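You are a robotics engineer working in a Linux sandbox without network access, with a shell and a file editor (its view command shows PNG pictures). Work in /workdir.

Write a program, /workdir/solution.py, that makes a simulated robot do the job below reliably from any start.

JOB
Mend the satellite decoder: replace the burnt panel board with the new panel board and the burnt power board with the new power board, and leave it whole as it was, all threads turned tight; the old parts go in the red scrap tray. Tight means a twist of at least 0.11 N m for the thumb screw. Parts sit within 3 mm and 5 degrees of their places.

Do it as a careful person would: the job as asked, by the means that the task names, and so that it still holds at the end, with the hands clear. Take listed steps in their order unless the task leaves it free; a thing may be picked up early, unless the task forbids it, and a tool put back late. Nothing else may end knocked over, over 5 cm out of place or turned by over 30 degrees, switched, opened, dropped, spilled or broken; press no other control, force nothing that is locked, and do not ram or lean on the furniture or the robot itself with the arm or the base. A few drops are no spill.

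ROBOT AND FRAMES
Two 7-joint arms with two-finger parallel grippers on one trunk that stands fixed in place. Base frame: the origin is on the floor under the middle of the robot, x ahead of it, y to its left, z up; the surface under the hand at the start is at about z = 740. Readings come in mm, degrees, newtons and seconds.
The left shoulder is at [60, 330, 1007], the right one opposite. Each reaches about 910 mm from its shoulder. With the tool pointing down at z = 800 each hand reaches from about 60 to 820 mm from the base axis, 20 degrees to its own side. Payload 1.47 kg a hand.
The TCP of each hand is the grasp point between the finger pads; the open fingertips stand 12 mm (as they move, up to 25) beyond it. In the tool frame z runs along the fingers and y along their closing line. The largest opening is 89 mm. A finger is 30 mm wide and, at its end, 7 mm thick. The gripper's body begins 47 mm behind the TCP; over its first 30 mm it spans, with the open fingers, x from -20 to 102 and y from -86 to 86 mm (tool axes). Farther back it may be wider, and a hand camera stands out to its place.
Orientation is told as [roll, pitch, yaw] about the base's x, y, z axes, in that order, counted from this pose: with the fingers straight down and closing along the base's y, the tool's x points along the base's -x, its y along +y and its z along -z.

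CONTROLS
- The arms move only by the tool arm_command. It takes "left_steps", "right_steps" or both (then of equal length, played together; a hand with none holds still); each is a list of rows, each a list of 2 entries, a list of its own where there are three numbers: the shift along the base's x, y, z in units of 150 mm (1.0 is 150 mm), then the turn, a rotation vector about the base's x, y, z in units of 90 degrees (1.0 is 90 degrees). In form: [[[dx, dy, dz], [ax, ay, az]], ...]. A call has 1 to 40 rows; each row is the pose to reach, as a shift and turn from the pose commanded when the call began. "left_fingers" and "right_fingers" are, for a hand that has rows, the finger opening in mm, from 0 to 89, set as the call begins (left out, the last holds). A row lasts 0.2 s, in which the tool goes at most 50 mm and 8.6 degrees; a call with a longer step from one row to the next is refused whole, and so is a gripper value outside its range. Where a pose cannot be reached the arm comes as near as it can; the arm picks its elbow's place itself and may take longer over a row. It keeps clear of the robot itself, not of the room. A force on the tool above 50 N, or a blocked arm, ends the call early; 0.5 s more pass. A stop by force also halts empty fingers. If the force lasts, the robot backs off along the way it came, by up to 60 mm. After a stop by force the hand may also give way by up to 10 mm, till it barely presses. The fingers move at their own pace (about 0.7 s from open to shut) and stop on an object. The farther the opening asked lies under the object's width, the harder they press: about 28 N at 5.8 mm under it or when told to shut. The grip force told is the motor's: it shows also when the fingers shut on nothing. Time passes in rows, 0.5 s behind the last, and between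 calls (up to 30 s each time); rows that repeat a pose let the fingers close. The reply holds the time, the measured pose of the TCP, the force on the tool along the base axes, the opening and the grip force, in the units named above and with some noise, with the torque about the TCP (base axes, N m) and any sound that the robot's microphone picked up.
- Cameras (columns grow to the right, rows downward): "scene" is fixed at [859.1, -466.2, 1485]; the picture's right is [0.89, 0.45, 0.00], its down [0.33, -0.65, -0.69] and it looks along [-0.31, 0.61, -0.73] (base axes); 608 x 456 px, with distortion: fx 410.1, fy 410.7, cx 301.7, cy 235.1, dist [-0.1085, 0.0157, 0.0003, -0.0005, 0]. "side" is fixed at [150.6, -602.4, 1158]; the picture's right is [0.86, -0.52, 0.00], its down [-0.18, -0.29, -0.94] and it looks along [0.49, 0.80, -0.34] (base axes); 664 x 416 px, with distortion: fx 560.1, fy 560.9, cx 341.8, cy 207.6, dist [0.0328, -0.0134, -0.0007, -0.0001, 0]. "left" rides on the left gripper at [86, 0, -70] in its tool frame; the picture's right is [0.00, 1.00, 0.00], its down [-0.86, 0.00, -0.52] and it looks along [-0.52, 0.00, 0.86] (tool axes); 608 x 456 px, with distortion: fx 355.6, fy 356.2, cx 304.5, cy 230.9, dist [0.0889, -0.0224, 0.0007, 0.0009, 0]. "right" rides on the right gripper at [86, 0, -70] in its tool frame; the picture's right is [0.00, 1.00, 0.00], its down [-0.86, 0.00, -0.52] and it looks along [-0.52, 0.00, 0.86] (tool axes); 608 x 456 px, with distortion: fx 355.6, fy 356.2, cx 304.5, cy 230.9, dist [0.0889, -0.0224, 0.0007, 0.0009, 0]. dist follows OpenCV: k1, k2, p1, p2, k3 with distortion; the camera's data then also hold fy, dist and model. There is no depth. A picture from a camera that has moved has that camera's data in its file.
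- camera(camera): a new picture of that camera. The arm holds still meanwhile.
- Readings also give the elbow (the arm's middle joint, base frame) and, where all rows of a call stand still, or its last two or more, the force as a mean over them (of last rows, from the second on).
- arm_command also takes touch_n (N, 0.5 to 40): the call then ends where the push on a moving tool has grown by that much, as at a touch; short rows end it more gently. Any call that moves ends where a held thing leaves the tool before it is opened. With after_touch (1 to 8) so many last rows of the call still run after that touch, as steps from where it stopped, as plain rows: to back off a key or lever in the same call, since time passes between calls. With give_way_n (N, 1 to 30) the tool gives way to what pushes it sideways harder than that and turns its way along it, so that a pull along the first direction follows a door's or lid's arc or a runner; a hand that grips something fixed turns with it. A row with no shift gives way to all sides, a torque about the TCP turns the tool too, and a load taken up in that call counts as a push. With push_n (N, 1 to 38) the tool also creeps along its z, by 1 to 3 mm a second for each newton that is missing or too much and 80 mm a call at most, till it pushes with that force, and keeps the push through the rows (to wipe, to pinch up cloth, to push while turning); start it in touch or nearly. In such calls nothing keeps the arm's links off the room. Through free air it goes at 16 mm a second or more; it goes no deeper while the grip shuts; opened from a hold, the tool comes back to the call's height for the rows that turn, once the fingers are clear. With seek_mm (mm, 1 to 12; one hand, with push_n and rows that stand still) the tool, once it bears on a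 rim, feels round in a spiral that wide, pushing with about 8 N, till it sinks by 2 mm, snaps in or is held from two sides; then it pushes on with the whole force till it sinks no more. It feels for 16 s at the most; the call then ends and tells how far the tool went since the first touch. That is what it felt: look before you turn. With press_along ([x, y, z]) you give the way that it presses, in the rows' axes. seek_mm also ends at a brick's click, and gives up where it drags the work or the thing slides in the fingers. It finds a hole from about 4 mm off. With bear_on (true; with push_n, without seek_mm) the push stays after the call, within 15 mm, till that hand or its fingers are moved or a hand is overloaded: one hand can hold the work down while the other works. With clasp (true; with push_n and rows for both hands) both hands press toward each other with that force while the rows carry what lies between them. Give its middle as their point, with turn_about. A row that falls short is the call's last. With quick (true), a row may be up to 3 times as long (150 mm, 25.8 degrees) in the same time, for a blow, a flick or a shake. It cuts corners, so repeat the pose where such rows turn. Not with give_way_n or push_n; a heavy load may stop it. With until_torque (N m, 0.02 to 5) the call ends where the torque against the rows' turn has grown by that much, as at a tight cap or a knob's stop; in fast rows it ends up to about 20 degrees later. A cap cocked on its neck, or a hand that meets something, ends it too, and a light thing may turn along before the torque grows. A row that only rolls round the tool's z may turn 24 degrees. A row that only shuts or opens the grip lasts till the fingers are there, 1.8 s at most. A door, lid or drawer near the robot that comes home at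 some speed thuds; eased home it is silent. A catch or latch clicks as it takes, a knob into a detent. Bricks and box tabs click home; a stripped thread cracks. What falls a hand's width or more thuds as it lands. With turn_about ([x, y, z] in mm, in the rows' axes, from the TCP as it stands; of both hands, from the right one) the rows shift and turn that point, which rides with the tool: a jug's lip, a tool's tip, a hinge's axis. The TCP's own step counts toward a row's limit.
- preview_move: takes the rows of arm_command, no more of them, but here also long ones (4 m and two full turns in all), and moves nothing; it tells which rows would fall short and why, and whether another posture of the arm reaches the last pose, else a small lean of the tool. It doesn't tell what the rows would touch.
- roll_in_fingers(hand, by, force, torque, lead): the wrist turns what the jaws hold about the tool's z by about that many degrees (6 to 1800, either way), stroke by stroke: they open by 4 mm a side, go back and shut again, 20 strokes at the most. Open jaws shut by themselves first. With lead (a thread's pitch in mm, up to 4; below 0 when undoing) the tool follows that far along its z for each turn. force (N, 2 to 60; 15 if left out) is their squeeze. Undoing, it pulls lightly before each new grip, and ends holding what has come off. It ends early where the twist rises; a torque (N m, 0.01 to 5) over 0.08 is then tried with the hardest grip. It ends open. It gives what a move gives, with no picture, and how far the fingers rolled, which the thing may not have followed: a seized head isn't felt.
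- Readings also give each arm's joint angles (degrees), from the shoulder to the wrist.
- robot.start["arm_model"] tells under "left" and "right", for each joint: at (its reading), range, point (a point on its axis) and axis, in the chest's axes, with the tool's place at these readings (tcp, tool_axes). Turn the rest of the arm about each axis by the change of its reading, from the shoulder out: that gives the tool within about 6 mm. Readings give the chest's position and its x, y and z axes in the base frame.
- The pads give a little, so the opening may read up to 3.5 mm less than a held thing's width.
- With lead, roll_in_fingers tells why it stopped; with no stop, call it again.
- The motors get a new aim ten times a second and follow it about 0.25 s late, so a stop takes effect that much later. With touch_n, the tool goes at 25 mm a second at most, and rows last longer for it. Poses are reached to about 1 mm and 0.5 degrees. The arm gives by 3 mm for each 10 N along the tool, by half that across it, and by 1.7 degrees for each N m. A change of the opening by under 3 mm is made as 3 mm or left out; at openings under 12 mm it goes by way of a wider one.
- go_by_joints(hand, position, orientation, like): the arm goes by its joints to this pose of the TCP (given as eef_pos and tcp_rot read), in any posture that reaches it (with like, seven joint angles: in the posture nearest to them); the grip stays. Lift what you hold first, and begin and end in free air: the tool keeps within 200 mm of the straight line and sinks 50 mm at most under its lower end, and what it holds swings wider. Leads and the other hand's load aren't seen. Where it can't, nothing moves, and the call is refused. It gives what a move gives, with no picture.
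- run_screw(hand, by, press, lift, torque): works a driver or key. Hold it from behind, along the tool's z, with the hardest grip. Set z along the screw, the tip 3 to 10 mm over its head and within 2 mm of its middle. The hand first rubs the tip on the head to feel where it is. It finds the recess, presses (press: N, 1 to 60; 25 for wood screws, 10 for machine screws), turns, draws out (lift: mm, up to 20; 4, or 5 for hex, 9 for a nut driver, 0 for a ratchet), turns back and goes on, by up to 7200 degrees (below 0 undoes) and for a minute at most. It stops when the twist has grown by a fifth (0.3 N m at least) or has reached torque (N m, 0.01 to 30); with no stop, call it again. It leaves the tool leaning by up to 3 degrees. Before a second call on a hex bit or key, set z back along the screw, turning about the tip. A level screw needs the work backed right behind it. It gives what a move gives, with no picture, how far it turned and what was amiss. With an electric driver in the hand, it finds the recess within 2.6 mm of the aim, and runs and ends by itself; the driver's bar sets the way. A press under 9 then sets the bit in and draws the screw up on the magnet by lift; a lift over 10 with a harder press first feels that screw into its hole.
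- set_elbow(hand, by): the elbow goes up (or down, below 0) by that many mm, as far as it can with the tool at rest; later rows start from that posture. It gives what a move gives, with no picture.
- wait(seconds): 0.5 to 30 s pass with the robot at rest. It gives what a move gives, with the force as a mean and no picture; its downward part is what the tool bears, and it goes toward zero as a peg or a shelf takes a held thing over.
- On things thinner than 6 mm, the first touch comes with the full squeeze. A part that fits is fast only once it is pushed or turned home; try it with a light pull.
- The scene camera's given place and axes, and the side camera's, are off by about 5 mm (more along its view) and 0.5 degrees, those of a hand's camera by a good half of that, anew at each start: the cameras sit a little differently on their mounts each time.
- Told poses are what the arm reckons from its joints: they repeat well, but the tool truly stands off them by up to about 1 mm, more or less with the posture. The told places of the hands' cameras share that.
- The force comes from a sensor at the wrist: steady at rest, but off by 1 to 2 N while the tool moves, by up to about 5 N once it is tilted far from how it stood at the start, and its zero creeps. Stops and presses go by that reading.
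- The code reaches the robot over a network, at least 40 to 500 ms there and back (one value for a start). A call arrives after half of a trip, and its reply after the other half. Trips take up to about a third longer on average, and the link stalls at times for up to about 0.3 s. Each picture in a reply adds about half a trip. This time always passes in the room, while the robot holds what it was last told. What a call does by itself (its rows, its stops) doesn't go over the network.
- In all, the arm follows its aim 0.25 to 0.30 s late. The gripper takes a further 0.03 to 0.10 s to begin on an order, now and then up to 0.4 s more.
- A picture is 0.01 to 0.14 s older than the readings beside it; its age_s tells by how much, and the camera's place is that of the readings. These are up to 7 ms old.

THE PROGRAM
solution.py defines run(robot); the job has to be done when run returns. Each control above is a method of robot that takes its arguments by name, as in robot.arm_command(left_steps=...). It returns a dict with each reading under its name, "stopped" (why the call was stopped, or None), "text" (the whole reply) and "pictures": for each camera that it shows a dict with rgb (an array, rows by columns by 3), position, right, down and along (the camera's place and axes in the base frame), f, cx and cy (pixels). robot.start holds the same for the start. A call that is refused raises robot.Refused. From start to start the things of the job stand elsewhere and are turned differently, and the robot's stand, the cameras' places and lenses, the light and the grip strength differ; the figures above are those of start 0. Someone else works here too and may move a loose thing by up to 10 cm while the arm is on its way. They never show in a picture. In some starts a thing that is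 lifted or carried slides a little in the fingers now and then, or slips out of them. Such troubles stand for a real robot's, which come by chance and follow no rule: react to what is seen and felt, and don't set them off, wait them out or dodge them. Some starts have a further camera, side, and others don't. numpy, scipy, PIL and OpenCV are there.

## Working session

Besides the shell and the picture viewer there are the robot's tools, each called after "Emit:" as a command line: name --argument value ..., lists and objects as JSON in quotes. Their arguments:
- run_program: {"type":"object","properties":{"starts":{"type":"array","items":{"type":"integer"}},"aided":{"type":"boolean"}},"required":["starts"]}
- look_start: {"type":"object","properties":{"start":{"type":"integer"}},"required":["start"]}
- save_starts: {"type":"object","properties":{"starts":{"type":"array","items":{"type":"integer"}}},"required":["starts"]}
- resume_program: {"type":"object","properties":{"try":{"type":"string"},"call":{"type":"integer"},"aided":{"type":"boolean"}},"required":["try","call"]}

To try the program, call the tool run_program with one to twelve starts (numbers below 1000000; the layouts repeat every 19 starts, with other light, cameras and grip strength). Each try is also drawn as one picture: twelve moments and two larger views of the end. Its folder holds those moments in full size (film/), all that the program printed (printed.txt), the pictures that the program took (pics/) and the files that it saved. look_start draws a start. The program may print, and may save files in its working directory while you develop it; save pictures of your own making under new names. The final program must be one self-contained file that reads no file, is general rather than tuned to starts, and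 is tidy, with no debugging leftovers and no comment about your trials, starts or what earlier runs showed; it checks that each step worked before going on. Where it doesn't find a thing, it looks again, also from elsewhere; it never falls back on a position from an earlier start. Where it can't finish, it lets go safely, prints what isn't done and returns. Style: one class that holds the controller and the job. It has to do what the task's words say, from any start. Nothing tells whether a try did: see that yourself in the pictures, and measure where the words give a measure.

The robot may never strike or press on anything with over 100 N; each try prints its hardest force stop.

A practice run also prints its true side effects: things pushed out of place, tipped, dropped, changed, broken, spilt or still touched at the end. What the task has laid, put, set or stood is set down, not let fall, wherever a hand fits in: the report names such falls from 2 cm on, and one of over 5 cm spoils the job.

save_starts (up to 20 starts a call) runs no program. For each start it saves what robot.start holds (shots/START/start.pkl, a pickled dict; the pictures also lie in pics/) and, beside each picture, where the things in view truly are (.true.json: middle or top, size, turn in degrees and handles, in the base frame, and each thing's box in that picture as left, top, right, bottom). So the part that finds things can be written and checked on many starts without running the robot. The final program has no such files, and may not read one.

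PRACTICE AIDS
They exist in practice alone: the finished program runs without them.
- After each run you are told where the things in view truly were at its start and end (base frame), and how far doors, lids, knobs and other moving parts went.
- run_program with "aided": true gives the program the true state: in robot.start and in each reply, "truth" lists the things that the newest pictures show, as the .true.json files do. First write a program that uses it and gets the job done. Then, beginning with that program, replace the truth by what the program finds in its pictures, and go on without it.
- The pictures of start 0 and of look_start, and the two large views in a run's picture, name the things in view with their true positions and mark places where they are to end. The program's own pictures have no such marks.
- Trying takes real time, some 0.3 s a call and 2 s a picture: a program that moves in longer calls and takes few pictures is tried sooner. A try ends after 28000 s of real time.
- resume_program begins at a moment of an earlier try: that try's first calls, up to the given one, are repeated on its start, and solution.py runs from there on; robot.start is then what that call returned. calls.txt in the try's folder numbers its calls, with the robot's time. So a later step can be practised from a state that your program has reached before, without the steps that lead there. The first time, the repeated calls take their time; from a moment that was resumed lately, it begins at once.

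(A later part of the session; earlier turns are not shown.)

```bash
cd /workdir && sed -n 1,380p src/d_job.py
```

```text
# ---------------------------------------------------------------- the job

HOVER = TABLE + 150  # an empty hand moves freely above this height
CLEAR = 26  # a carried thing passes over small things at this height above the table
BENCH = on_table(450, -20, -90)  # where both hands can work on the decoder
BEHIND = 175  # how far the cover is drawn back to come free of the decoder
# Places of the cover's front edge: aside, back, up and turned. The cover is hardly wider than the decoder,
# so one of its sides goes on first and is laid against the decoder before the other one follows.
SLIDE_ON = ([(-4, 160, 4, 5)],
            [(-4, 141, 4, 5), (1.5, 141, 4, 5), (2.2, 133, 4, 2), (2.5, 122, 4, 0)],
            [(0, 120, 3, 0), (0, 58, 3, 0), (0, 34, 11, 0), (0, 3, 11, 0)])
SLIDE_OFF = [(0, 2, 11, 0), (0, 34, 11, 0), (0, 58, 3, 0), (0, BEHIND, 3, 0)]
STROKE, PITCH = 320, 0.7
TIGHT, FIRM = 0.13, 0.2  # N m: the twist that has to be felt, and the most that a last turn may give
SEEN = 0.65  # the share of a thing's edges that has to show


class Mender:
    """Drives the two arms and does the job. A step that goes wrong raises RuntimeError and is tried again."""

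    def __init__(self, robot):
        self.robot, self.reading = robot, robot.start
        self.arms = {hand: arm_of(robot.start, hand) for hand in HANDS}
        self.gains, self.mounts, self.held = {}, {}, {}
        self.case, self.cover = vented("decoder", DECODER), vented("cover", COVER)
        self.plug, self.tray = link_plug(), part("scrap tray", TRAY, level=True)
        self.old_panel = panel_board("burnt panel board", "brown")
        self.new_panel = panel_board("new panel board", "green")
        self.old_power = power_board("burnt power board", "brown")
        self.new_power = power_board("new power board", "yellow")
        self.parts = [self.case, self.cover, self.plug, self.tray,
                      self.old_panel, self.new_panel, self.old_power, self.new_power]
        for item in (self.cover, self.plug, self.old_panel, self.old_power):
            item.inside = True
        self.home = self.clutter = None
        self.strokes_left = dict.fromkeys(SCREWS, 8)

    # ------------------------------------------------------------ moving

    def tool(self, hand):
        pose = shift(*self.reading[hand + "_eef_pos"])
        pose[:3, :3] = Rotation.from_euler("xyz", self.reading[hand + "_tcp_rot"], degrees=True).as_matrix()
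        return pose @ DOWN

    def angles(self, hand):
        return np.array(self.reading[hand + "_joint angles"])

    def opening(self, hand):
        return self.reading[hand + "_grip_width"]

    def load(self, hand):
        return -self.reading[hand + "_wrist_force"][2]

    def command(self, hand, steps, fingers=None, **options):
        """Play steps (a shift and a rotation vector each); returns why the arm stopped early, if it did."""
        options[hand + "_steps"] = (np.array(steps, float) / [[150], [90]]).tolist()
        if fingers is not None:
            options[hand + "_fingers"] = fingers
        self.reading = self.robot.arm_command(**options)
        return self.reading["stopped"]

    def follow(self, hand, poses, fingers=None, **options):
        start = self.tool(hand)
        steps = [((pose - start)[:3, 3], turn_of(pose @ inverse(start))) for pose in poses]
        return self.command(hand, steps + steps[-1:], fingers, **options)

    def set_fingers(self, hand, opening):
        self.command(hand, np.zeros((1, 2, 3)), opening)

    def move(self, hand, goal, fingers=None, pace=40):
        stopped = self.follow(hand, poses_between(self.tool(hand), goal, pace), fingers)
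        require(not stopped, stopped)

    def feel(self, hand, goal, force, pace=4):
        """Move on till the tool is there or touches something; returns how far it stays off."""
        self.follow(hand, poses_between(self.tool(hand), goal, pace), touch_n=force)
        return length((goal - self.tool(hand))[:3, 3])

    def lower(self, hand, goal, force, beyond=5, pace=2.5):
        """Line up over the goal and sink till the tool bears on something; returns its height over the goal."""
        height = (self.tool(hand) - goal)[2, 3]
        heights = np.linspace(height, -beyond, int(np.clip((height + beyond) / pace + 2, 2, 39)))
        self.follow(hand, [shift(z=z) @ goal for z in heights[1:]], touch_n=force)
        return (self.tool(hand) - goal)[2, 3]

    def rise(self, hand, height=HOVER):
        if self.tool(hand)[2, 3] < height - 5:
            self.move(hand, at_least(height, self.tool(hand)))

    def swing(self, hand, goal):
        angles = posture(self.arms[hand], goal)
        require(angles is not None, f"the {hand} arm cannot reach its goal")
        orientation = Rotation.from_matrix((goal @ DOWN)[:3, :3]).as_euler("xyz", degrees=True)
        self.reading = self.robot.go_by_joints(hand=hand, position=goal[:3, 3].tolist(),
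                                               orientation=orientation.tolist(), like=angles.tolist())
        require(not self.reading["stopped"], self.reading["stopped"])

    def travel(self, hand, goal):
        """Go by the joints, well above the table, to a pose up there; higher up if there is no such way."""
        self.rise(hand)
        try:
            self.swing(hand, goal)
        except self.robot.Refused:
            self.rise(hand, HOVER + 70)
            self.swing(hand, goal @ shift(z=-70))
            self.move(hand, goal)

    def park(self, hand):
        goal = sight((450, 370 * SIDE[hand], TABLE), 455, 45 * SIDE[hand], -18)
        if not close(self.tool(hand), goal, 10, 5):
            self.travel(hand, goal)

    def strain(self, hand, *poses):
        """How awkward it is for a hand to take these poses one after the other."""
        arm, cost = self.arms[hand], 0.0
        before, ease = self.angles(hand), 120
        for pose in poses:
            angles = posture(arm, pose)
            if angles is None:
                return np.inf
            camera = apply(pose, (102, 0, -47))
            cost += max(25 - leeway(arm, angles), 0) + (twist(arm, before, angles) / ease) ** 2
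            cost += 0.3 * max(length((camera - BENCH[:3, 3])[:2] / (1, 2)) - 220, 0) + max(TABLE + 60 - camera[2], 0)
            before, ease = angles, 50
        return cost

    # ------------------------------------------------------------ looking

    def view(self, hand):
        picture = self.robot.camera(camera=hand)["pictures"][hand]
        if hand not in self.gains:
            self.gains[hand] = white_balance(picture["rgb"])
        return view_of(picture, self.gains[hand], self.mounts.get(hand, np.eye(4)), self.opening(hand))

    def look(self, hand, point, distance, yaws=range(0, 360, 30), leans=(0, 20)):
        """Turn a hand's camera on a point; returns whether the arm can do that."""
        goals = [sight(point, distance, yaw, lean) for yaw, lean in product(yaws, leans)]
        costs = [self.strain(hand, goal) + 30 * length(goal[:2, 2]) for goal in goals]
        if min(costs) == np.inf:
            return False
        self.travel(hand, goals[np.argmin(costs)])
        if hand not in self.held and self.opening(hand) < 80:
            self.set_fingers(hand, 89)
        return True

    def survey(self, ahead=450):
        """Pictures of the whole table; notes where it is not bare."""
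        views = []
        for hand in HANDS:
            self.park(OTHER[hand])
            self.look(hand, (ahead, 110 * SIDE[hand], TABLE), 455, [10 * SIDE[hand]], [-21])
            views.append(self.view(hand))
            self.park(hand)
            views.append(self.view(hand))
        self.clutter = np.max([plan([view], "table", 0) for view in views], 0) <= 0
        return views

    def where(self, item):
        return self.case.pose @ item.seat if item.inside else item.pose

    def others(self, item):
        """The other things that are known to lie about."""
        return [other for other in self.parts
                if other is not item and other.pose is not None and not other.inside and other.grip is None]

    def candidates(self, views, item):
        alike = [area(other.shape, other.pose) for other in self.others(item)
                 if other.shape.paint[0] == item.shape.paint[0]]
        return candidates(views, item, np.any(alike, 0))

    def scenery(self, item):
        """Models of the large things against which an item may be seen."""
        return [model(other.shape, other.pose) for other in self.others(item) if other.shape.paint[0] == PAINT["grey"]]

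    def hints(self, item):
        """Where to look for a thing: where it was last, then wherever the table shows its like."""
        if item.pose is not None:
            yield floating(item, item.pose, 0)
        for ahead in (450, 380):
            yield from self.candidates(self.survey(ahead), item)[:3]

    def at_decoder(self, item, pose):
        return (area(item.shape, pose, 15) & area(self.case.shape, self.case.pose)).any()

    def inspect(self, hand, item, pose):
        """Look closely for a thing near this pose, from all round if it may lean on the decoder; is it there?"""
        for _ in range(3):
            aim, distance = middle_of(item, pose), 330 if item.shape.high.max() > 90 else 235
            plain = item.level or not self.at_decoder(item, pose)
            sides = [range(0, 360, 30)] if plain else [(yaw - 15, yaw + 15) for yaw in (0, 120, 240)]
            views = [self.view(hand) for yaws in sides if self.look(hand, aim, distance, yaws)]
            if not views:
                break
            poses = [pose, *self.candidates(views[:1], item)[:4]] + ([] if plain else [self.case.pose @ item.seat])
            thing = recognise(views, item, poses, self.scenery(item))
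            if thing.score < SEEN:
                break
            pose = thing.pose
            if length(middle_of(item, pose) - aim) < 50:
                item.pose, item.view = pose, views[-1]
                return True
        return False

    def find(self, hand, item):
        """Make sure that a thing's pose is known from a close look."""
        item = self.case if item.inside else item
        if item.view is None:
            require(any(self.inspect(hand, item, pose) for pose in self.hints(item)),
                    f"the {item.name} is nowhere to be seen")
            if item is not self.case and close(item.pose, self.case.pose @ item.seat, 3.5, 4):
                self.set_inside(item, item is not self.plug)

    def confirm(self, hand, item):
        """Check from where the hand is that a thing still lies where it was found, and refine its pose."""
        item = self.case if item.inside else item
        view, thing = self.view(hand), model(item.shape, item.pose, LOOSE)
        if not item.level:
            fit([view, item.view], [thing, *self.scenery(item)], REACHES[2:])
        thing.slack = NUDGED
        fit([view], [thing, *self.scenery(item)])
        require(thing.score > SEEN, f"the {item.name} is not where it was")
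        item.pose = thing.pose

    def calibrate(self, hand):
        """Find how a hand's camera sits on its mount, by looking at the decoder from all round."""
        if hand in self.mounts:
            return
        self.park(OTHER[hand])
        self.find(hand, self.case)
        views, point, arm = [], middle_of(self.case, self.case.pose), self.arms[hand]
        for yaw in (30, 120, 240, 330):
            self.look(hand, point, 300, [bearing_of(arm, point) + SIDE[hand] * yaw + off for off in (-20, 0, 20)])
            views.append(self.view(hand))
            views[-1].slack = SAME_ARM
            self.clutter &= plan(views[-1:], "table", 0) <= 0
        thing = model(self.case.shape, floating(self.case, on_table(*self.case.pose[:2, 3], yaw_of(self.case.pose)), 0), FLAT)
        mount = fit(views, [thing], REACHES, MOUNTED)
        require(thing.score > 0.75, "the decoder did not stay in place while it was measured")
        self.mounts[hand], self.case.pose = mount, thing.pose

    def measure(self, hand, item, thing):
        """Measure a part against the decoder in the pictures of both hands."""
        views = [self.view(hand), self.view(OTHER[hand])]
        views[1].slack = OTHER_ARM
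        case, scenery = model(self.case.shape, self.case.pose, KNOWN), self.scenery(self.case)
        if item is self.cover:
            case, scenery = model(shape(*SHELL), self.case.pose, BRUSHED), []
        fit(views, [thing, case, model(gripper(self.opening(hand)), self.tool(hand)), *scenery], REACHES[2:])
        require(case.score > SEEN, "the decoder is not where it was")
        require(thing.score > SEEN, f"the {item.name} is not where it should be")
        self.case.pose, item.pose = case.pose, thing.pose

    def measure_held(self, hand):
        item, tool = self.held[hand], self.tool(hand)
        self.measure(hand, item, model(item.shape, tool @ item.in_hand, PINCHED, tool))
        item.in_hand = inverse(tool) @ item.pose

    # ------------------------------------------------------------ handling

    def set_inside(self, item, inside):
        item.pose, item.inside = self.case.pose @ item.seat, inside
        hidden = [box for other in self.parts if other.inside for box in repainted(other.shape, "any", other.seat[:3, 3])]
        self.case.shape = DECODER if self.cover.inside else shape(*BASE.boxes, *hidden)
        self.case.paint = "grey" if self.cover.inside else "mixed"

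    def has_hold(self, hand):
        return abs(self.opening(hand) - self.held[hand].grip.width) < 1.5 + self.held[hand].grip.width / 20

    def check_hold(self, hand):
        item = self.held[hand]
        item.pose = self.tool(hand) @ item.in_hand
        require(self.has_hold(hand), f"the {hand} hand has no proper hold of the {item.name}")

    def take_hold(self, hand, item, grip):
        self.set_fingers(hand, grip.shut)
        x, _, z = (inverse(self.tool(hand)) @ self.where(item) @ grip.pose)[:3, 3]
        self.held[hand], item.grip, item.in_hand = item, grip, shift(x, 0, z) @ inverse(grip.pose)
        self.check_hold(hand)

    def let_go(self, hand):
        item = self.held.pop(hand)
        item.pose = self.tool(hand) @ item.in_hand
        self.set_fingers(hand, item.grip.opening)
        item.grip = item.view = None
        self.rise(hand)

    def easiest_grip(self, hand, item, goals):
        """The cost and the grip with which a hand best takes a thing to one of these poses."""
        pose, choices = self.where(item), [(np.inf, None)]
        for grip in item.grips:
            tool = pose @ grip.pose
            if tool[2, 2] < -0.68:
                cost = grip.cost + min(self.strain(hand, tool, goal @ grip.pose) for goal in goals)
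                if item.view and not item.inside:
                    fingertips = area(shape(*gripper(grip.opening + 10).boxes[1::4]), tool) & ~area(item.shape, pose, 5)
                    cost += np.sum(plan([item.view], "table", 4)[fingertips] < 0) + 60 * grip.misses
                    cost += 1500 * overlap(gripper(grip.opening), tool, self.scenery(item)) ** 0.7
                choices.append((cost, grip))
        return min(choices, key=lambda choice: choice[0])

    def pick(self, hand, item, goals):
        grip = self.easiest_grip(hand, item, goals)[1]
        require(grip, f"the {hand} hand cannot grip the {item.name} as it lies")
        goal = self.where(item) @ grip.pose
        self.travel(hand, goal @ shift(z=min((HOVER - goal[2, 3]) / goal[2, 2], -100)))
        self.confirm(hand, item)
        goal = self.where(item) @ grip.pose
        grip.misses += 1
        self.move(hand, goal @ shift(z=-45), grip.opening, pace=20)
        if self.feel(hand, goal, 4) > 3:
            if not item.inside and item.shape.paint[0] != PAINT["grey"] and self.at_decoder(item, item.pose):
                self.draw_out(hand, item, goal)
            raise RuntimeError(f"something is in the way of the fingers at the {item.name}")
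        self.take_hold(hand, item, grip)
        grip.misses -= 1

    def draw_out(self, hand, item, tool):
        """Draw a thing away from the decoder's walls, under the tips of the shut fingers."""
        middle = middle_of(item, item.pose)
        place = apply(inverse(self.case.pose), middle)[:2] / (110, 72)
        wall = np.abs(place).argmax()
        way = self.case.pose[:3, wall] * np.sign(place[wall]) * np.sign(abs(place[wall]) - 1)
        press = shift(*middle + 6 * way) @ axes_of(tool) @ shift(z=-24)
        self.move(hand, tool @ shift(z=-50))
        self.move(hand, shift(z=45) @ press, 0, pace=8)
        self.lower(hand, press, 3)
        self.follow(hand, poses_between(self.tool(hand), shift(*22 * way) @ self.tool(hand), 2), push_n=5)

    def take_out(self, hand):
        """Draw the held part out of the decoder."""
        item = self.held[hand]
        self.move(hand, shift(z=12) @ self.tool(hand), pace=3)
        self.check_hold(hand)
        self.set_inside(item, False)

    def skimming(self, item, pose, margin):
        """The pose at the height at which a carried thing just clears what lies about there."""
        near = area(item.shape, pose, margin)
        tops = [corners_of(other, other.pose)[:, 2].max() - TABLE + 9 for other in self.others(item)
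                if (near & area(other.shape, other.pose)).any()]
        return floating(item, pose, max([CLEAR, *tops]))

    def carry(self, hand, pose):
        """Bring what a hand holds over this pose, no higher than it has to go."""
        item, arm, start = self.held[hand], self.arms[hand], self.tool(hand)
        pace = max(length((pose - item.pose)[:3, 3]) / 20, 8)
        path = [self.skimming(item, step @ item.in_hand, pace + 10) @ inverse(item.in_hand)
                for step in (start, *poses_between(start, pose @ inverse(item.in_hand), pace))]
        path[0] = at_least(start[2, 3], path[0])
        path = [at_least(max(other[2, 3] - 25 * abs(n - m) for m, other in enumerate(path)), step)
                for n, step in enumerate(path)]
        angles = posture(arm, path[-1])
        require(angles is not None, f"the {hand} arm cannot bring the {item.name} to its goal")
        if path[0][2, 3] > start[2, 3] + 1:
            self.move(hand, path[0], pace=15)
        if abs(twist(arm, self.angles(hand), angles)) < 155:
            self.follow(hand, path[1:])
            self.check_hold(hand)
        if not close(self.tool(hand), path[-1], 8, 3):
            self.travel(hand, at_least(HOVER + 20, path[-1]))
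            self.move(hand, path[-1])
        self.check_hold(hand)

    def set_down(self, hand, pose, leeway=5):
        item = self.held[hand]
        goal = pose @ inverse(item.in_hand)
        if self.tool(hand)[2, 3] > goal[2, 3] + 45:
            self.move(hand, shift(z=35) @ goal)
        height = self.lower(hand, goal, max(self.load(hand), 0) + 2.5, beyond=8, pace=4)
        self.check_hold(hand)
        require(height < leeway, f"the {item.name} has come down on something")
        self.let_go(hand)

    def slide_cover(self, hand, places):
        """Move the held cover along the decoder; if the table is bare, too low for a fall to throw its screws out."""
        behind = floating(self.cover, self.case.pose @ shift(y=BEHIND), 0)
        lowest = 0 if close(behind, self.cover_spot(), 10, 3) else self.skimming(self.cover, behind, 8)[2, 3]
        path = [self.tool(hand)]
```

```bash
cd /workdir && sed -n 381,900p src/d_job.py
```

```text
        for aside, back, up, yaw in places:
            pose = self.case.pose @ shift(aside, back - 70, up) @ turn(z=yaw) @ shift(y=70)
            goal = at_least(lowest, pose) @ inverse(self.cover.in_hand)
            path += [*poses_between(path[-1], goal, 12), goal, goal]
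        self.follow(hand, path[1:])
        self.check_hold(hand)

    def free_spot(self, item, wanted, margin=45, reach=150, room=None):
        """The pose near the wanted one at which a thing, and any room that it needs, has the table to itself."""
        taken = ndimage.binary_opening(self.clutter & ~area(DECODER, self.home, 15) & ~area(DECODER, self.case.pose, 15))
        for other in self.others(item):
            taken |= area(other.shape, other.pose)
        away = length(CELLS - wanted[:2, 3], axis=2)
        under, around, beside = (mean_under(taken, body, axes_of(wanted), outer=rim)
                                 for body, rim in ((item.shape, 3), (item.shape, margin), (room or item.shape, 10)))
        cost = away + 1e5 * under + 4000 * around + 130 * (beside > 0.001)
        cell = np.unravel_index(np.where(away < reach, cost, np.inf).argmin(), away.shape)
        return floating(item, wanted if away[cell] < CELL else shift(*CELLS[cell] - wanted[:2, 3]) @ wanted, 0)

    def snap_in(self, hand):
        """Push the held plug home; returns whether it is fast, by its snap or else by a light pull."""
        self.lower(hand, self.tool(hand), 20, beyond=20, pace=2)
        if "snap" in self.reading["text"]:
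            return True
        home = self.tool(hand)
        self.move(hand, shift(z=6) @ home, pace=2)
        return self.load(hand) > 2 and self.lower(hand, home, 6) < 3

    def line_up(self, hand):
        """Bring the held part over its place in the decoder, and the other hand's camera to where it sees that."""
        item, watcher = self.held[hand], OTHER[hand]
        if item is self.cover:
            self.carry(hand, self.case.pose @ shift(y=BEHIND))
            self.look(watcher, apply(self.case.pose, (-100, 60, 30)), 350, [-45, -60], [22])
            for places in SLIDE_ON:
                self.measure_held(hand)
                self.slide_cover(hand, places)
        else:
            self.carry(hand, self.case.pose @ item.seat)
            self.look(watcher, apply(self.case.pose @ item.seat, (0, 0, 20)), 350,
                      [180 + SIDE[watcher] * yaw for yaw in (45, 60)], [33])
            self.measure_held(hand)

    def seat(self, hand):
        """Put the held part into its place in the decoder, while the other hand watches."""
        item = self.held[hand]
        self.line_up(hand)
        for aside in ((0, 0), (0, 0), (0.8, 0.8), (-0.8, 0.8), (0.8, -0.8), (-0.8, -0.8)):
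            self.move(hand, self.case.pose @ shift(z=item.entry + 7) @ item.seat @ inverse(item.in_hand), pace=15)
            self.measure_held(hand)
            height = self.lower(hand, self.case.pose @ shift(*aside) @ item.seat @ inverse(item.in_hand), 3.5)
            self.check_hold(hand)
            if (height < item.entry - 1 and self.snap_in(hand)) if item is self.plug else height < 2.7:
                break
            self.move(hand, shift(z=item.entry + 12 - height) @ self.tool(hand), pace=8)
        else:
            raise RuntimeError(f"the {item.name} does not go in")
        self.let_go(hand)
        self.measure(hand, item, model(item.shape, self.case.pose @ item.seat, SETTLED))
        require(close(item.pose, self.case.pose @ item.seat, 3, 4), f"the {item.name} does not sit right")
        self.set_inside(item, True)

    def hand_over(self, giver, poses):
        """Pass a board that is held by its edges to the other hand, which takes it by its top."""
        item, taker = self.held[giver], OTHER[giver]
        edges = item.grip
        top = min(item.grips[:2], key=lambda grip: grip.pose[:3, 0] @ edges.pose[:3, 0])
        self.carry(giver, min(poses, key=lambda pose: self.strain(giver, pose @ edges.pose) + self.strain(
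            taker, pose @ top.pose, self.case.pose @ item.seat @ top.pose)))
        self.set_fingers(taker, 24)
        self.travel(taker, item.pose @ top.pose @ shift(z=-90))
        views = [self.view(taker), self.view(giver)]
        views[1].slack = OTHER_ARM
        thing = model(item.shape, item.pose, np.add(PINCHED, 1), self.tool(giver))
        fit(views, [thing, *[model(gripper(self.opening(hand)), self.tool(hand)) for hand in HANDS]], REACHES[2:])
        require(thing.score > SEEN, f"the {item.name} has shifted in the fingers")
        item.pose = thing.pose
        self.move(taker, item.pose @ top.pose @ shift(z=-20), pace=20)
        require(self.feel(taker, item.pose @ top.pose, 5) < 3, f"the fingers have run into the {item.name}")
        self.set_fingers(taker, top.shut)
        require(abs(self.opening(taker) - top.width) < 1.6, f"the {taker} hand has missed the {item.name}'s edge")
        self.held[taker], item.grip, item.in_hand = self.held.pop(giver), top, inverse(top.pose)
        self.set_fingers(giver, edges.opening)
        self.move(giver, self.tool(giver) @ shift(z=-80))
        self.park(giver)
        self.check_hold(taker)

    # ------------------------------------------------------------ the thumb screws

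    def reach_screw(self, hand, screw, way):
        """Put the open fingers round a screw's head, with the wrist wound up for a stroke."""
        self.park(OTHER[hand])
        self.find(hand, self.case)
        grip = (*screw, SCREW_TOP + 14)
        wound = turn(z=bearing_of(self.arms[hand], apply(self.case.pose, grip)) + 180 - way * STROKE / 2) @ DOWN
        self.travel(hand, shift(*apply(self.case.pose, grip) + (0, 0, 130)) @ wound)
        self.confirm(hand, self.case)
        goal = shift(*apply(self.case.pose, grip)) @ wound
        self.move(hand, shift(z=24) @ goal, 28, pace=30)
        require(self.feel(hand, goal, 4) < 3, "something is in the way of the fingers at the screw")

    def stroke(self, hand, way, fingers, **options):
        """Set the fingers, then turn along the thread: 1 undoes, -1 does up."""
        shares = way * np.clip(np.arange(-3, 15) / 14, 0, 1)
        stopped = self.command(hand, [((0, 0, k * PITCH * STROKE / 360), (0, 0, k * STROKE)) for k in shares],
                               fingers, **options)
        require(options or not stopped, stopped)
        require(fingers or abs(self.opening(hand) - 16) < 3, "the screw's head is not between the fingers")
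        return stopped

    def unscrew(self, hand, screw):
        self.reach_screw(hand, screw, 1)
        while self.strokes_left[screw]:
            self.stroke(hand, 1, 0)
            self.strokes_left[screw] -= 1
            if self.strokes_left[screw]:
                self.stroke(hand, -1, 28)
        self.set_fingers(hand, 28)

    def roll(self, hand, by, torque):
        """Do up a screw with the hardest grip; returns whether the twist has risen to this torque."""
        self.reading = self.robot.roll_in_fingers(hand=hand, by=by, torque=torque, lead=PITCH)
        return "rose to the torque" in self.reading["text"]

    def tighten(self, screw, hand="right"):
        self.reach_screw(hand, screw, -1)
        for _ in range(9):
            if self.stroke(hand, -1, 0, until_torque=0.08):
                break
            self.stroke(hand, 1, 28)
        require(any(self.roll(hand, 720, TIGHT) for _ in range(3)), "the screw has not come tight")
        self.roll(hand, 60, FIRM)

    # ------------------------------------------------------------ the steps

    def look_round(self):
        views = self.survey()
        for item in (self.case, self.tray, self.new_panel, self.new_power):
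            item.pose = next(iter(self.candidates(views, item)), None)
        require(self.case.pose is not None, "no decoder is to be seen")

    def move_decoder(self, wanted, *leeway):
        hand = min(HANDS, key=lambda hand: self.easiest_grip(hand, self.case, [wanted])[0])
        self.calibrate(hand)
        self.find(hand, self.case)
        if self.home is None:
            self.home = self.case.pose
        goal = self.free_spot(self.case, wanted, *leeway)
        self.pick(hand, self.case, [goal])
        self.carry(hand, goal)
        self.set_down(hand, goal)
        self.find(hand, self.case)
        require(close(self.case.pose, goal, 8, 5), "the decoder does not stand where it was put")

    def fetch_decoder(self):
        self.move_decoder(BENCH, 45, 150, shape(*DECODER.boxes, *repainted(COVER, "any", (0, BEHIND, 0))))

    def return_decoder(self):
        self.survey()
        self.move_decoder(self.home, 0, 40)

    def cover_spot(self):
        return self.free_spot(self.cover, self.case.pose @ shift(y=BEHIND), 5, 400)

    def take_cover_off(self, hand="right"):
        self.park(OTHER[hand])
        for screw in SCREWS:
            if self.strokes_left[screw]:
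                self.unscrew(hand, screw)
        self.find(hand, self.cover)
        self.pick(hand, self.cover, [self.cover_spot()])
        if self.cover.inside:
            start = self.tool(hand)
            self.move(hand, shift(z=8) @ start, pace=3)
            if self.load(hand) > 3.8:
                self.lower(hand, start, 8)
                self.strokes_left = dict.fromkeys(SCREWS, 3)
                raise RuntimeError("a screw still holds the cover")
            self.set_inside(self.cover, False)
            self.slide_cover(hand, SLIDE_OFF)
        self.carry(hand, self.cover_spot())
        self.set_down(hand, self.cover_spot())
        self.case.view = None

    def pull_plug(self, hand="right"):
        helper = OTHER[hand]
        self.find(hand, self.case)
        self.find(hand, self.plug)
        spot = self.free_spot(self.plug, on_table(490, -240, -90))
        self.pick(hand, self.plug, [spot])
        if self.plug.inside:
            press = self.case.pose @ shift(-57, 17, 37.6) @ turn(z=90) @ turn(x=-35) @ DOWN @ shift(z=-24)
            press = min((press, press @ turn(z=180)), key=lambda pose: self.strain(helper, pose))
            self.travel(helper, press @ shift(z=-100))
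            self.move(helper, shift(z=12) @ press, 0, pace=20)
            require(abs(self.lower(helper, press, 5)) < 6, "the decoder is not under the hand that holds it down")
            self.move(helper, shift(z=-6) @ self.tool(helper), pace=2)
            self.take_out(hand)
            self.move(helper, shift(z=30) @ self.tool(helper) @ shift(z=-80))
            self.park(helper)
        self.carry(hand, spot)
        self.set_down(hand, spot)

    def bare_floor(self, view):
        """The cells of the tray's floor on which nothing lies."""
        return area(TRAY_FLOOR, self.tray.pose) & (plan([view], "red", 4) >= 0)

    def scrap(self, item, hand="right"):
        self.park(OTHER[hand])
        self.find(hand, self.tray)
        self.find(hand, item)
        pose = self.where(item)
        if (np.abs(middle_of(item, inverse(self.tray.pose) @ pose)) < (85, 55, 25)).all():
            return
        bare = self.bare_floor(self.tray.view)
        lying = turn(z=-yaw_of(pose)) @ shift(*-middle_of(item, pose)) @ pose
        places = [floating(item, self.tray.pose @ shift(x, y) @ turn(z=yaw) @ lying, 4)
                  for x, y, yaw in product((-50, -20, 20, 50), (-30, 30), range(0, 360, 90))]
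        places = [place for place in places
                  if (np.abs(corners_of(item, inverse(self.tray.pose) @ place))[:, :2] < (88, 58)).all()]
        self.pick(hand, item, places)
        if item.inside:
            self.take_out(hand)
        place = min(places, key=lambda place: self.strain(hand, place @ item.grip.pose)
                    - 40 * bare[area(item.shape, place, 4)].mean())
        self.carry(hand, place)
        around = area(item.shape, place, 40) & area(TRAY_FLOOR, self.tray.pose) & bare
        require(self.bare_floor(self.view(hand))[around].mean() > 0.6, "the tray is not where it was")
        self.set_down(hand, place, leeway=20)
        self.tray.view = None
        self.find(hand, self.tray)
        require(self.bare_floor(self.tray.view).sum() < bare.sum() - 60, f"the {item.name} is not in the tray")

    def put_in(self, item, hand):
        self.park(OTHER[hand])
        self.find(hand, item)
        if item.inside:
            return
        if not self.at_decoder(item, item.pose):
            if item is self.cover:
                self.case.view = None  # the cover will hide the decoder, so this hand measures it beforehand
            self.find(hand, self.case)
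        if item is self.new_panel:
            flat = abs(item.pose[2, 1]) > 0.9 and item.pose[2, 3] < TABLE + 13
            face = 0 if item.pose[2, 1] > 0 else 180
            poses = [floating(item, on_table(420, 170, yaw) @ turn(x=45) @ turn(z=face), 62)
                     for yaw in range(-60, 61, 15)]
            self.pick(hand, item, poses)
            require(flat and abs(item.grip.pose[0, 3]) > 40, f"the {item.name} has to be laid down and gripped anew")
            self.hand_over(hand, poses)
            self.seat(OTHER[hand])
        else:
            self.pick(hand, item, [self.case.pose @ item.seat])
            self.seat(hand)

    def clear_hands(self):
        """Put down what the hands hold, draw them back, and take no thing's place for granted any more."""
        for hand in sorted(HANDS, key=lambda hand: hand in self.held):
            item = self.held.get(hand)
            if item is None:
                self.set_fingers(hand, min(self.opening(hand) + 14, 89))
                if self.tool(hand)[2, 3] < HOVER - 5:
                    self.move(hand, self.tool(hand) @ shift(z=-60))
            elif item.inside or not self.has_hold(hand):
                self.let_go(hand)
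            else:
                level = turn(z=yaw_of(self.tool(hand) @ DOWN)) @ DOWN @ item.in_hand
                level = level @ turn(x=35 if item.grip.width < 5 else 0)  # a board on its edge is to lie flat
                near = item.pose[:2, 3] if item is self.case else (400, 260 * SIDE[hand])
                spot = self.cover_spot() if item is self.cover else self.free_spot(item, shift(*near) @ axes_of(level), 30)
                self.carry(hand, spot)
                self.set_down(hand, spot, leeway=np.inf)
            self.park(hand)
        for item in self.parts:
            item.view = None

    def steps(self):
        return [("find the decoder", self.look_round),
                ("bring the decoder within reach of both hands", self.fetch_decoder),
                *[(f"set up the {hand} camera", self.calibrate, hand) for hand in HANDS],
                ("take the cover off", self.take_cover_off),
                ("pull the link plug", self.pull_plug),
                ("put the burnt panel board in the tray", self.scrap, self.old_panel),
                ("fit the new panel board", self.put_in, self.new_panel, "left"),
                ("put the link plug back", self.put_in, self.plug, "right"),
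                ("put the burnt power board in the tray", self.scrap, self.old_power),
                ("fit the new power board", self.put_in, self.new_power, "left"),
                ("put the cover back", self.put_in, self.cover, "right"),
                *[(f"tighten thumb screw {number}", self.tighten, screw) for number, screw in enumerate(SCREWS, 1)],
                ("put the decoder back where it stood", self.return_decoder),
                ("draw the hands clear", self.clear_hands)]

    def attempt(self, name, action, *arguments):
        try:
            action(*arguments)
            return True
        except (RuntimeError, self.robot.Refused) as trouble:
            print(f"Trying to {name}: {trouble}")
            return False

    def mend(self):
        steps = self.steps()
        for done, step in enumerate(steps):
            for _ in range(8):
                if self.attempt(*step):
                    break
                self.attempt("draw the hands clear", self.clear_hands)
            else:
                print("Not done:", "; ".join(name for name, *_ in steps[done:]))
                return
        print("The decoder is mended.")


def run(robot):
    Mender(robot).mend()
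```

```bash
cd /workdir && cat dev/wrap.py && cat dev/ed.py && cat dev/rep.py && cat dev/lg
```

```text
# ======================= development wrapper =======================
import pickle, time, sys, base64, zlib, traceback
np.set_printoptions(precision=1, suppress=True, linewidth=200)
LOG = open("log.txt", "w")
def log(*a): print(*a, file=LOG, flush=True)
def desc(P): return f"{P[:3,3]} yaw {yaw_of(P):.1f} tilt {turn_of(turn(z=-yaw_of(P))@P)[:2]}"
def stack():
    f = sys._getframe(2); n = []
    while f and f.f_code.co_name != 'attempt':
        if f.f_code.co_name not in ('command', 'follow'): n.append(f.f_code.co_name)
        f = f.f_back
    return '>'.join(n[::-1][-3:])
class Spy:
    def __init__(s, r): s.r = r; s.start = r.start; s.Refused = r.Refused; s.n = FIRST; s.truth = {}
    mender = None; busy = False
    def drop(s, a):
        h = 'left' if 'left_steps' in a else 'right'; rows = a[h + '_steps']; item = s.mender.held.get(h); f = sys._getframe(); names = []
        while f: names.append(f.f_code.co_name); f = f.f_back
        if s.busy or item is None or len(rows) < 7 or 'clear_hands' in names or not {'carry', 'slide_cover'} & set(names): return False
        key = next((k for k in DROPS if k.replace('_', ' ') in item.name and DROPS[k] > 0), None)
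        if key is None or RNG.random() > (0.15 if 'hand_over' in names else 0.45 if key == 'cover' else 0.7): return False
        DROPS[key] -= 1; k = int(RNG.integers(1, len(rows))); s.busy = True
        if 'seat' in names and key != 'cover': k = max(k, int(RNG.integers(1, len(rows))))
        s.arm_command(**{h + '_steps': rows[:k]}); z = [[[0, 0, 0], [0, 0, 0]]]
        s.arm_command(**{h + '_steps': z * 3, h + '_fingers': item.grip.width + 10})
        s.arm_command(**{h + '_steps': [[[0, 0, 0.2], [0, 0, 0]]] * 2})
        s.dropped = s.arm_command(**{h + '_steps': z, h + '_fingers': item.grip.shut}); s.busy = False
        log('DROP', s.n, item.name, k, len(rows)); return True
    def __getattr__(s, name):
        def call(**a):
            if name == 'arm_command' and s.drop(a): return s.dropped
            try: o = getattr(s.r, name)(**a)
            except s.Refused as e: s.n += 1; log(s.n, stack(), 'REFUSED', e); raise
            s.n += 1
            if name == 'camera': log(s.n, 'pic', a['camera'])
            else:
                h = a.get('hand') or ('left' if 'left_steps' in a else 'right')
                extra = [l for l in o['text'].split('\n') if not l.startswith(('left_', 'right_', 'chest', 'clock', 'left joints', 'right joints', 'stopped', 'stops so'))]
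                st = (o['stopped'] or '').replace('the force on the tool changed by as much as was asked', 'TOUCH')
                log(s.n, f"t{o['clock']:.0f}", stack(), h[0], *o[h+'_eef_pos'], '|', *np.round(o[h+'_tcp_rot']).astype(int), 'F', *o[h+'_wrist_force'], 'Tz', o[h+'_wrist_torque'][2], 'w', o[h+'_grip_width'], round(o[h+'_grasp_force']), 'q', round(o[h+'_joint angles'][2]), round(o[h+'_joint angles'][6]), 'TOUCH' if 'TOUCH' in st else st[:200], *extra)
            t = o.get('truth') or []
            seen = {}
            for x in (t['things'] if isinstance(t, dict) else t):
                if x.get('centre'): seen.setdefault(x['name'], []).append((*x['centre'], x.get('yaw'), x.get('tilt')))
            for k, v in seen.items():
                if not set(v) <= s.truth.get(k, set()): log('      T', k, v); s.truth[k] = set(v)
            return o
        return call
def keep(kind, views, things):
    vs = [SimpleNamespace(**{**vars(v), 'image': np.clip(v.image, 0, 255).astype(np.uint8), 'open': v.open > .5}) for v in views]
    open(f'f_{SPY.n:03d}.pkl', 'wb').write(zlib.compress(pickle.dumps((kind, vs, things)), 1))
_fit, _recognise = fit, recognise
def fit(views, things, *a):
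    before = [t.pose.copy() for t in things]; eyes = [v.eye.copy() for v in views]
    m = _fit(views, things, *a); who = sys._getframe(1).f_code.co_name
    if who != 'recognise':
        for t, b in zip(things, before):
            t.before = b
            if t.slack is not FIXED: d = inverse(b) @ t.pose; log('   fit', who, f'{t.score:.2f}', desc(t.pose), 'moved', d[:3, 3], turn_of(d))
        for v, e in zip(views, eyes): v.before = e
        if who == 'calibrate': log('   mount', m[:3, 3], turn_of(m) * 10)
        if who == 'measure': log('   rel', desc(inverse(things[1].pose) @ things[0].pose))
        keep(who, views, things)
    return m
def recognise(views, item, poses, *a):
    t0 = time.process_time(); t = _recognise(views, item, poses, *a); view = views[0]; t.starts = poses; t.scenery = a[0]
    log('   recognise', item.name, len(views), f'{time.process_time()-t0:.0f}s', t and (f'{t.score:.2f} {speckle(view, item, t.pose):.2f} ' + desc(t.pose)))
    keep(item.name, views, [t] if t else []); return t
class Stop(Exception): pass
class Dev(Mender):
    first = troubles = 0
    def steps(s): return super().steps()[s.first:LAST]
    def attempt(s, name, *a):
        names = [x[0] for x in Mender.steps(s)]
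        if name in names[:-1]:
            st = {k: v for k, v in vars(s).items() if k != 'robot'}; st['first'] = names.index(name); st['troubles'] = 0
            open(f'state_{SPY.n}.pkl', 'wb').write(zlib.compress(pickle.dumps(st), 1))
        log('=====', name, SPY.n)
        def action(*b):
            try: a[0](*b)
            except Exception as e: log('!!!!!', SPY.n, repr(e)); raise
        try: action(*a[1:]); ok = True
        except (RuntimeError, s.robot.Refused): ok = False
        s.troubles += not ok
        if s.troubles > TROUBLES: raise Stop
        return ok
def run(robot):
    global SPY
    SPY = Spy(robot)
    if STATE:
        m = Dev.__new__(Dev); vars(m).update(pickle.loads(zlib.decompress(base64.b64decode(STATE)))); m.robot = SPY
        fresh = Mender.__new__(Mender); arm_of_ = globals()['arm_of']; globals()['arm_of'] = lambda *a: None; Mender.__init__(fresh, SPY)
        for k, v in vars(fresh).items(): vars(m).setdefault(k, v)
        for old, new in zip(m.parts, fresh.parts):
            for k, v in vars(new).items():
                if k not in vars(old) or k not in ("pose", "view", "inside", "grip", "in_hand") and not (k == 'shape' and old is m.case): setattr(old, k, v)
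    else: m = Dev(SPY)
    SPY.mender = m; globals()['RNG'] = np.random.default_rng(int(abs(sum(robot.start['right_joint angles']) * 10 + sum(robot.start['left_eef_pos']) * 70)) + SEED)
    try: m.mend()
    except Stop: print('stopped')
    except Exception: log(traceback.format_exc()); print(traceback.format_exc()[-120:])
    print('clock', m.reading['clock'], 'calls', SPY.n)
def sub(f,a,b):
    f='/workdir/src/'+{'a':'a_head','b':'b_vision','c':'c_arm','d':'d_job'}[f]+'.py' if len(f)==1 else f
    s=open(f).read(); assert s.count(a)==1,(f,s.count(a),a); open(f,'w').write(s.replace(a,b))
def between(f,a,b,new):
    f='/workdir/src/'+{'a':'a_head','b':'b_vision','c':'c_arm','d':'d_job'}[f]+'.py' if len(f)==1 else f
    s=open(f).read(); assert s.count(a)==1,(s.count(a),a); i=s.index(a); j=s.index(b,i+1); open(f,'w').write(s[:i]+new+s[j:])
import sys,re,glob,numpy as np
N={'cover':'vented cover','decoder':'decoder base'}
for f in sorted(sum([glob.glob(f'/workdir/runs/{r}*/log.txt') if 'start' not in r else [f'/workdir/runs/{r}/log.txt'] for r in sys.argv[1:]],[]),key=lambda f:(f.split('_start')[0],int(f.split('_start')[1].split('/')[0]))):
    T={};out=[]
    def rel(k):
        if k not in T: return '?'
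        b=T['decoder base'][0]; a=np.radians(b[3]); R=np.array([[np.cos(a),np.sin(a)],[-np.sin(a),np.cos(a)]])
        return ' '.join('(%d %d z%d y%d t%s)'%(*R@(np.array(v[:2])-b[:2]),v[2]-740,(v[3]-b[3]+180)%360-180,v[4]) for v in T[k])
    pend=None
    for l in open(f):
        m=re.match(r'\s+T (.*?) (\[.*)',l)
        if m: T[m[1]]=eval(m[2])
        if l.startswith('DROP'): pend='DROP'
        if 'left the tool' in l and not pend: pend='SLIP'
        if l.startswith('Traceback'): out.append('CRASH')
        if l.startswith('!!!!!'):
            n=l.split()[1]; t=re.sub(r'^.*?\(.|.\)$','',l.strip())
            if pend:
                it=t.split('of the ')[-1]; out.append(f'\n     {n} {pend} {it} {rel(N.get(it,it))}'+(' scr '+rel('thumb screw') if it=='cover' else '')); pend=None
            else:
                for a,b in (('the ',''),('new panel board','NP'),('new power board','NW'),('burnt panel board','OP'),('burnt power board','OW'),('something is in way of fingers at','BLOCK'),(' has to be laid down and gripped anew',' LAY'),(' hand has no proper hold of',' NOHOLD'),(' is not where it was',' MOVED'),(' is nowhere to be seen',' UNSEEN')): t=t.replace(a,b)
                out.append(f'{n} {t[:50]};')
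    print(f.split('/')[3],open(f.replace('log.txt','printed.txt')).read()[:22].strip(),'|',*out)
#!/bin/bash
# lg RUN_startS FROM TO [exclude regex]
awk -v a=$2 -v b=$3 '{ if ($1 ~ /^[0-9]+$/) n=$1; if (n>=a && n<=b) print }' /workdir/runs/$1/log.txt | grep -vE " pic |${4:-XXXX}" | sed -E 's/[a-z_]+>([a-z_]+>[a-z_]+ )/\1/; s/\.0([,)])/\1/g; s/  +/ /g' | cut -c1-${W:-170}
```

```bash
cd /workdir && ls runs | tail -30 && ls dev && nproc && free -g && df -h /workdir
```

```text
027_start25
027_start27
027_start33
027_start34
028_start12
028_start19
028_start20
028_start22
028_start25
028_start27
028_start33
028_start34
029_start1
029_start3
029_start33
029_start34
029_start4
029_start5
029_start7
029_start8
030_start34
031_start10
031_start11
031_start13
031_start33
031_start34
031_start7
031_start8
031_start9
032_start33
ba.py
base.py
e1.py
e10.py
e11.py
e12.py
e13.py
e14.py
e2.py
e3.py
e4.py
e5.py
e6.py
e7.py
e8.py
e9.py
ed.py
lg
m.py
maps.pkl
q3.py
rel.py
rel2.py
rep.py
show.py
slips
t.py
t1.py
t10.py
t11.py
t2.py
t20.py
t21.py
t22.py
t23.py
t24.py
t3.py
t4.py
t5.py
t6.py
t7.py
t8.py
t9.py
t9b.py
u.py
vt.py
wrap.py
x1.py
x2.py
x3.py
x4.py
zoom.py
2
               total        used        free      shared  buff/cache   available
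Mem:               3           0           3           0           0           3
Swap:              0           0           0
Filesystem      Size  Used Avail Use% Mounted on
/dev/vda        252G  6.8G   75G   9% /
```

```bash
cd /workdir && python dev/rep.py 031; grep -n "=====" runs/031_start9/log.txt | grep -n "plug back"; grep -E "seat>lower|snap_in" runs/031_start9/log.txt | cut -c1-170 | head -30
```

```text
031_start7 Not done: put the burn | 
     94 DROP cover (0 176 z24 y-1 t0) scr (-97 233 z39 y28 t0) (98 231 z39 y22 t0) 157 BLOCK NP; 
     243 DROP burnt power board (140 148 z45 y1 t8) 284 OW UNSEEN; 319 OW UNSEEN; 354 OW UNSEEN; 389 OW UNSEEN; 424 OW UNSEEN; 459 OW UNSEEN; 494 OW UNSEEN;
031_start8 Not done: put the burn | 
     90 SLIP cover (1 43 z34 y0 t0) scr (-97 102 z50 y39 t0) (99 100 z50 y43 t0) 
     111 DROP cover (-31 152 z24 y-1 t0) scr (-130 210 z39 y36 t0) (67 193 z44 y3 t90) 
     241 DROP burnt power board (114 136 z40 y0 t0) 252 OW MOVED; 285 OW UNSEEN; 318 OW UNSEEN; 351 OW UNSEEN; 384 OW UNSEEN; 417 OW UNSEEN; 456 OW UNSEEN;
031_start9 Not done: put the burn | 213 link plug does not go in; 
     260 DROP burnt power board (158 174 z26 y0 t26) 271 OW MOVED; 318 right arm cannot reach its goal; 373 OW UNSEEN; 422 OW UNSEEN; 433 right hand cannot grip OW as it lies; 474 OW MOVED; 521 OW UNSEEN;
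031_start10 The decoder is mended. |
031_start11 The decoder is mended. | 
     210 DROP burnt power board (-43 28 z28 y-2 t15) 
     252 DROP new power board (-148 14 z12 y0 t0) 
     304 DROP cover (-6 141 z30 y4 t4) scr (-109 191 z41 y42 t4) (86 208 z40 y39 t4)
031_start13 stopped
clock 1149.1 c | 
     94 DROP cover (0 175 z24 y0 t0) scr (-96 231 z39 y35 t0) (99 231 z39 y23 t0) 
     244 DROP new power board (-156 108 z12 y48 t0) 
     299 DROP cover (-11 152 z24 y6 t0) scr (-114 197 z39 y41 t0) (80 218 z39 y29 t0) 331 decoder MOVED; 364 decoder MOVED; 
     394 DROP cover (-10 150 z30 y6 t4) scr (-114 199 z40 y42 t4) (81 219 z40 y28 t4) 
     423 DROP cover (-9 141 z30 y6 t4) scr (-114 189 z40 y43 t4) (68 259 z8 y-3 t90) 455 decoder MOVED; 488 decoder MOVED; 552 screw's head is not between fingers; 565 screw's head is not between fingers; 578 screw's head is not between fingers;
031_start33 The decoder is mended. | 
     225 DROP burnt power board (-28 49 z27 y0 t25) 246 BLOCK OW; 
     291 DROP new power board (-204 27 z14 y-43 t3) 
     344 DROP cover (1 23 z34 y0 t1) scr (-97 80 z50 y39 t1) (98 79 z50 y40 t1) 
     373 DROP cover (-9 139 z30 y6 t4) scr (-112 187 z40 y46 t4) (81 207 z41 y46 t4)
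031_start34 stopped
clock 873.1 ca | 
     93 DROP cover (0 34 z34 y0 t1) scr (-98 89 z50 y38 t1) (98 89 z50 y42 t1) 161 left NOHOLD NP; 176 BLOCK NP; 190 BLOCK NP; 205 NP LAY; 
     312 DROP burnt power board (232 210 z16 y0 t0) 
     336 DROP new power board (-41 -4 z22 y20 t123) 377 left hand cannot grip NW as it lies; 386 left hand cannot grip NW as it lies; 395 left hand cannot grip NW as it lies; 404 left hand cannot grip NW as it lies; 413 left hand cannot grip NW as it lies;
9:302:===== put the link plug back 169
11:415:===== put the link plug back 221
165 t402 put_in>seat>lower r 401.3 -21.4 798.9 | 0 0 90 F -0.1 0.1 0.7 Tz 0.04 w 2.5 25 q -57 108 TOUCH
187 t442 put_in>seat>lower r 423.4 -60.7 806.6 | -1 1 180 F -0.4 -0.1 0.6 Tz 0.01 w 23.9 28 q 26 43 TOUCH
192 t447 put_in>seat>lower r 422.7 -60.2 806.7 | 0 1 180 F 0.4 0.0 0.4 Tz 0.01 w 23.9 28 q 25 44 TOUCH
197 t453 put_in>seat>lower r 423.3 -61.2 805.0 | 0 1 180 F 0.0 0.2 1.5 Tz 0.01 w 23.9 28 q 25 44 TOUCH
202 t458 put_in>seat>lower r 422.5 -59.8 807.0 | 0 1 180 F 0.6 0.4 0.2 Tz 0.0 w 23.9 28 q 25 44 TOUCH
207 t463 put_in>seat>lower r 422.4 -61.0 805.4 | 0 0 180 F 2.4 0.1 1.5 Tz 0.01 w 23.9 28 q 25 43 TOUCH
212 t469 put_in>seat>lower r 422.2 -59.9 805.8 | -1 0 180 F 2.5 0.1 0.7 Tz 0.01 w 23.9 27 q 25 42 TOUCH
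240 t531 put_in>seat>lower r 420.2 -59.5 802.1 | 0 2 180 F 0.0 0.2 1.1 Tz 0.01 w 23.9 28 q 1 39 TOUCH
241 t533 seat>snap_in>lower r 419.5 -60.7 798.2 | 0 2 180 F -0.8 -0.7 -3.5 Tz 0.01 w 23.9 28 q 1 39 TOUCH heard: snap
```

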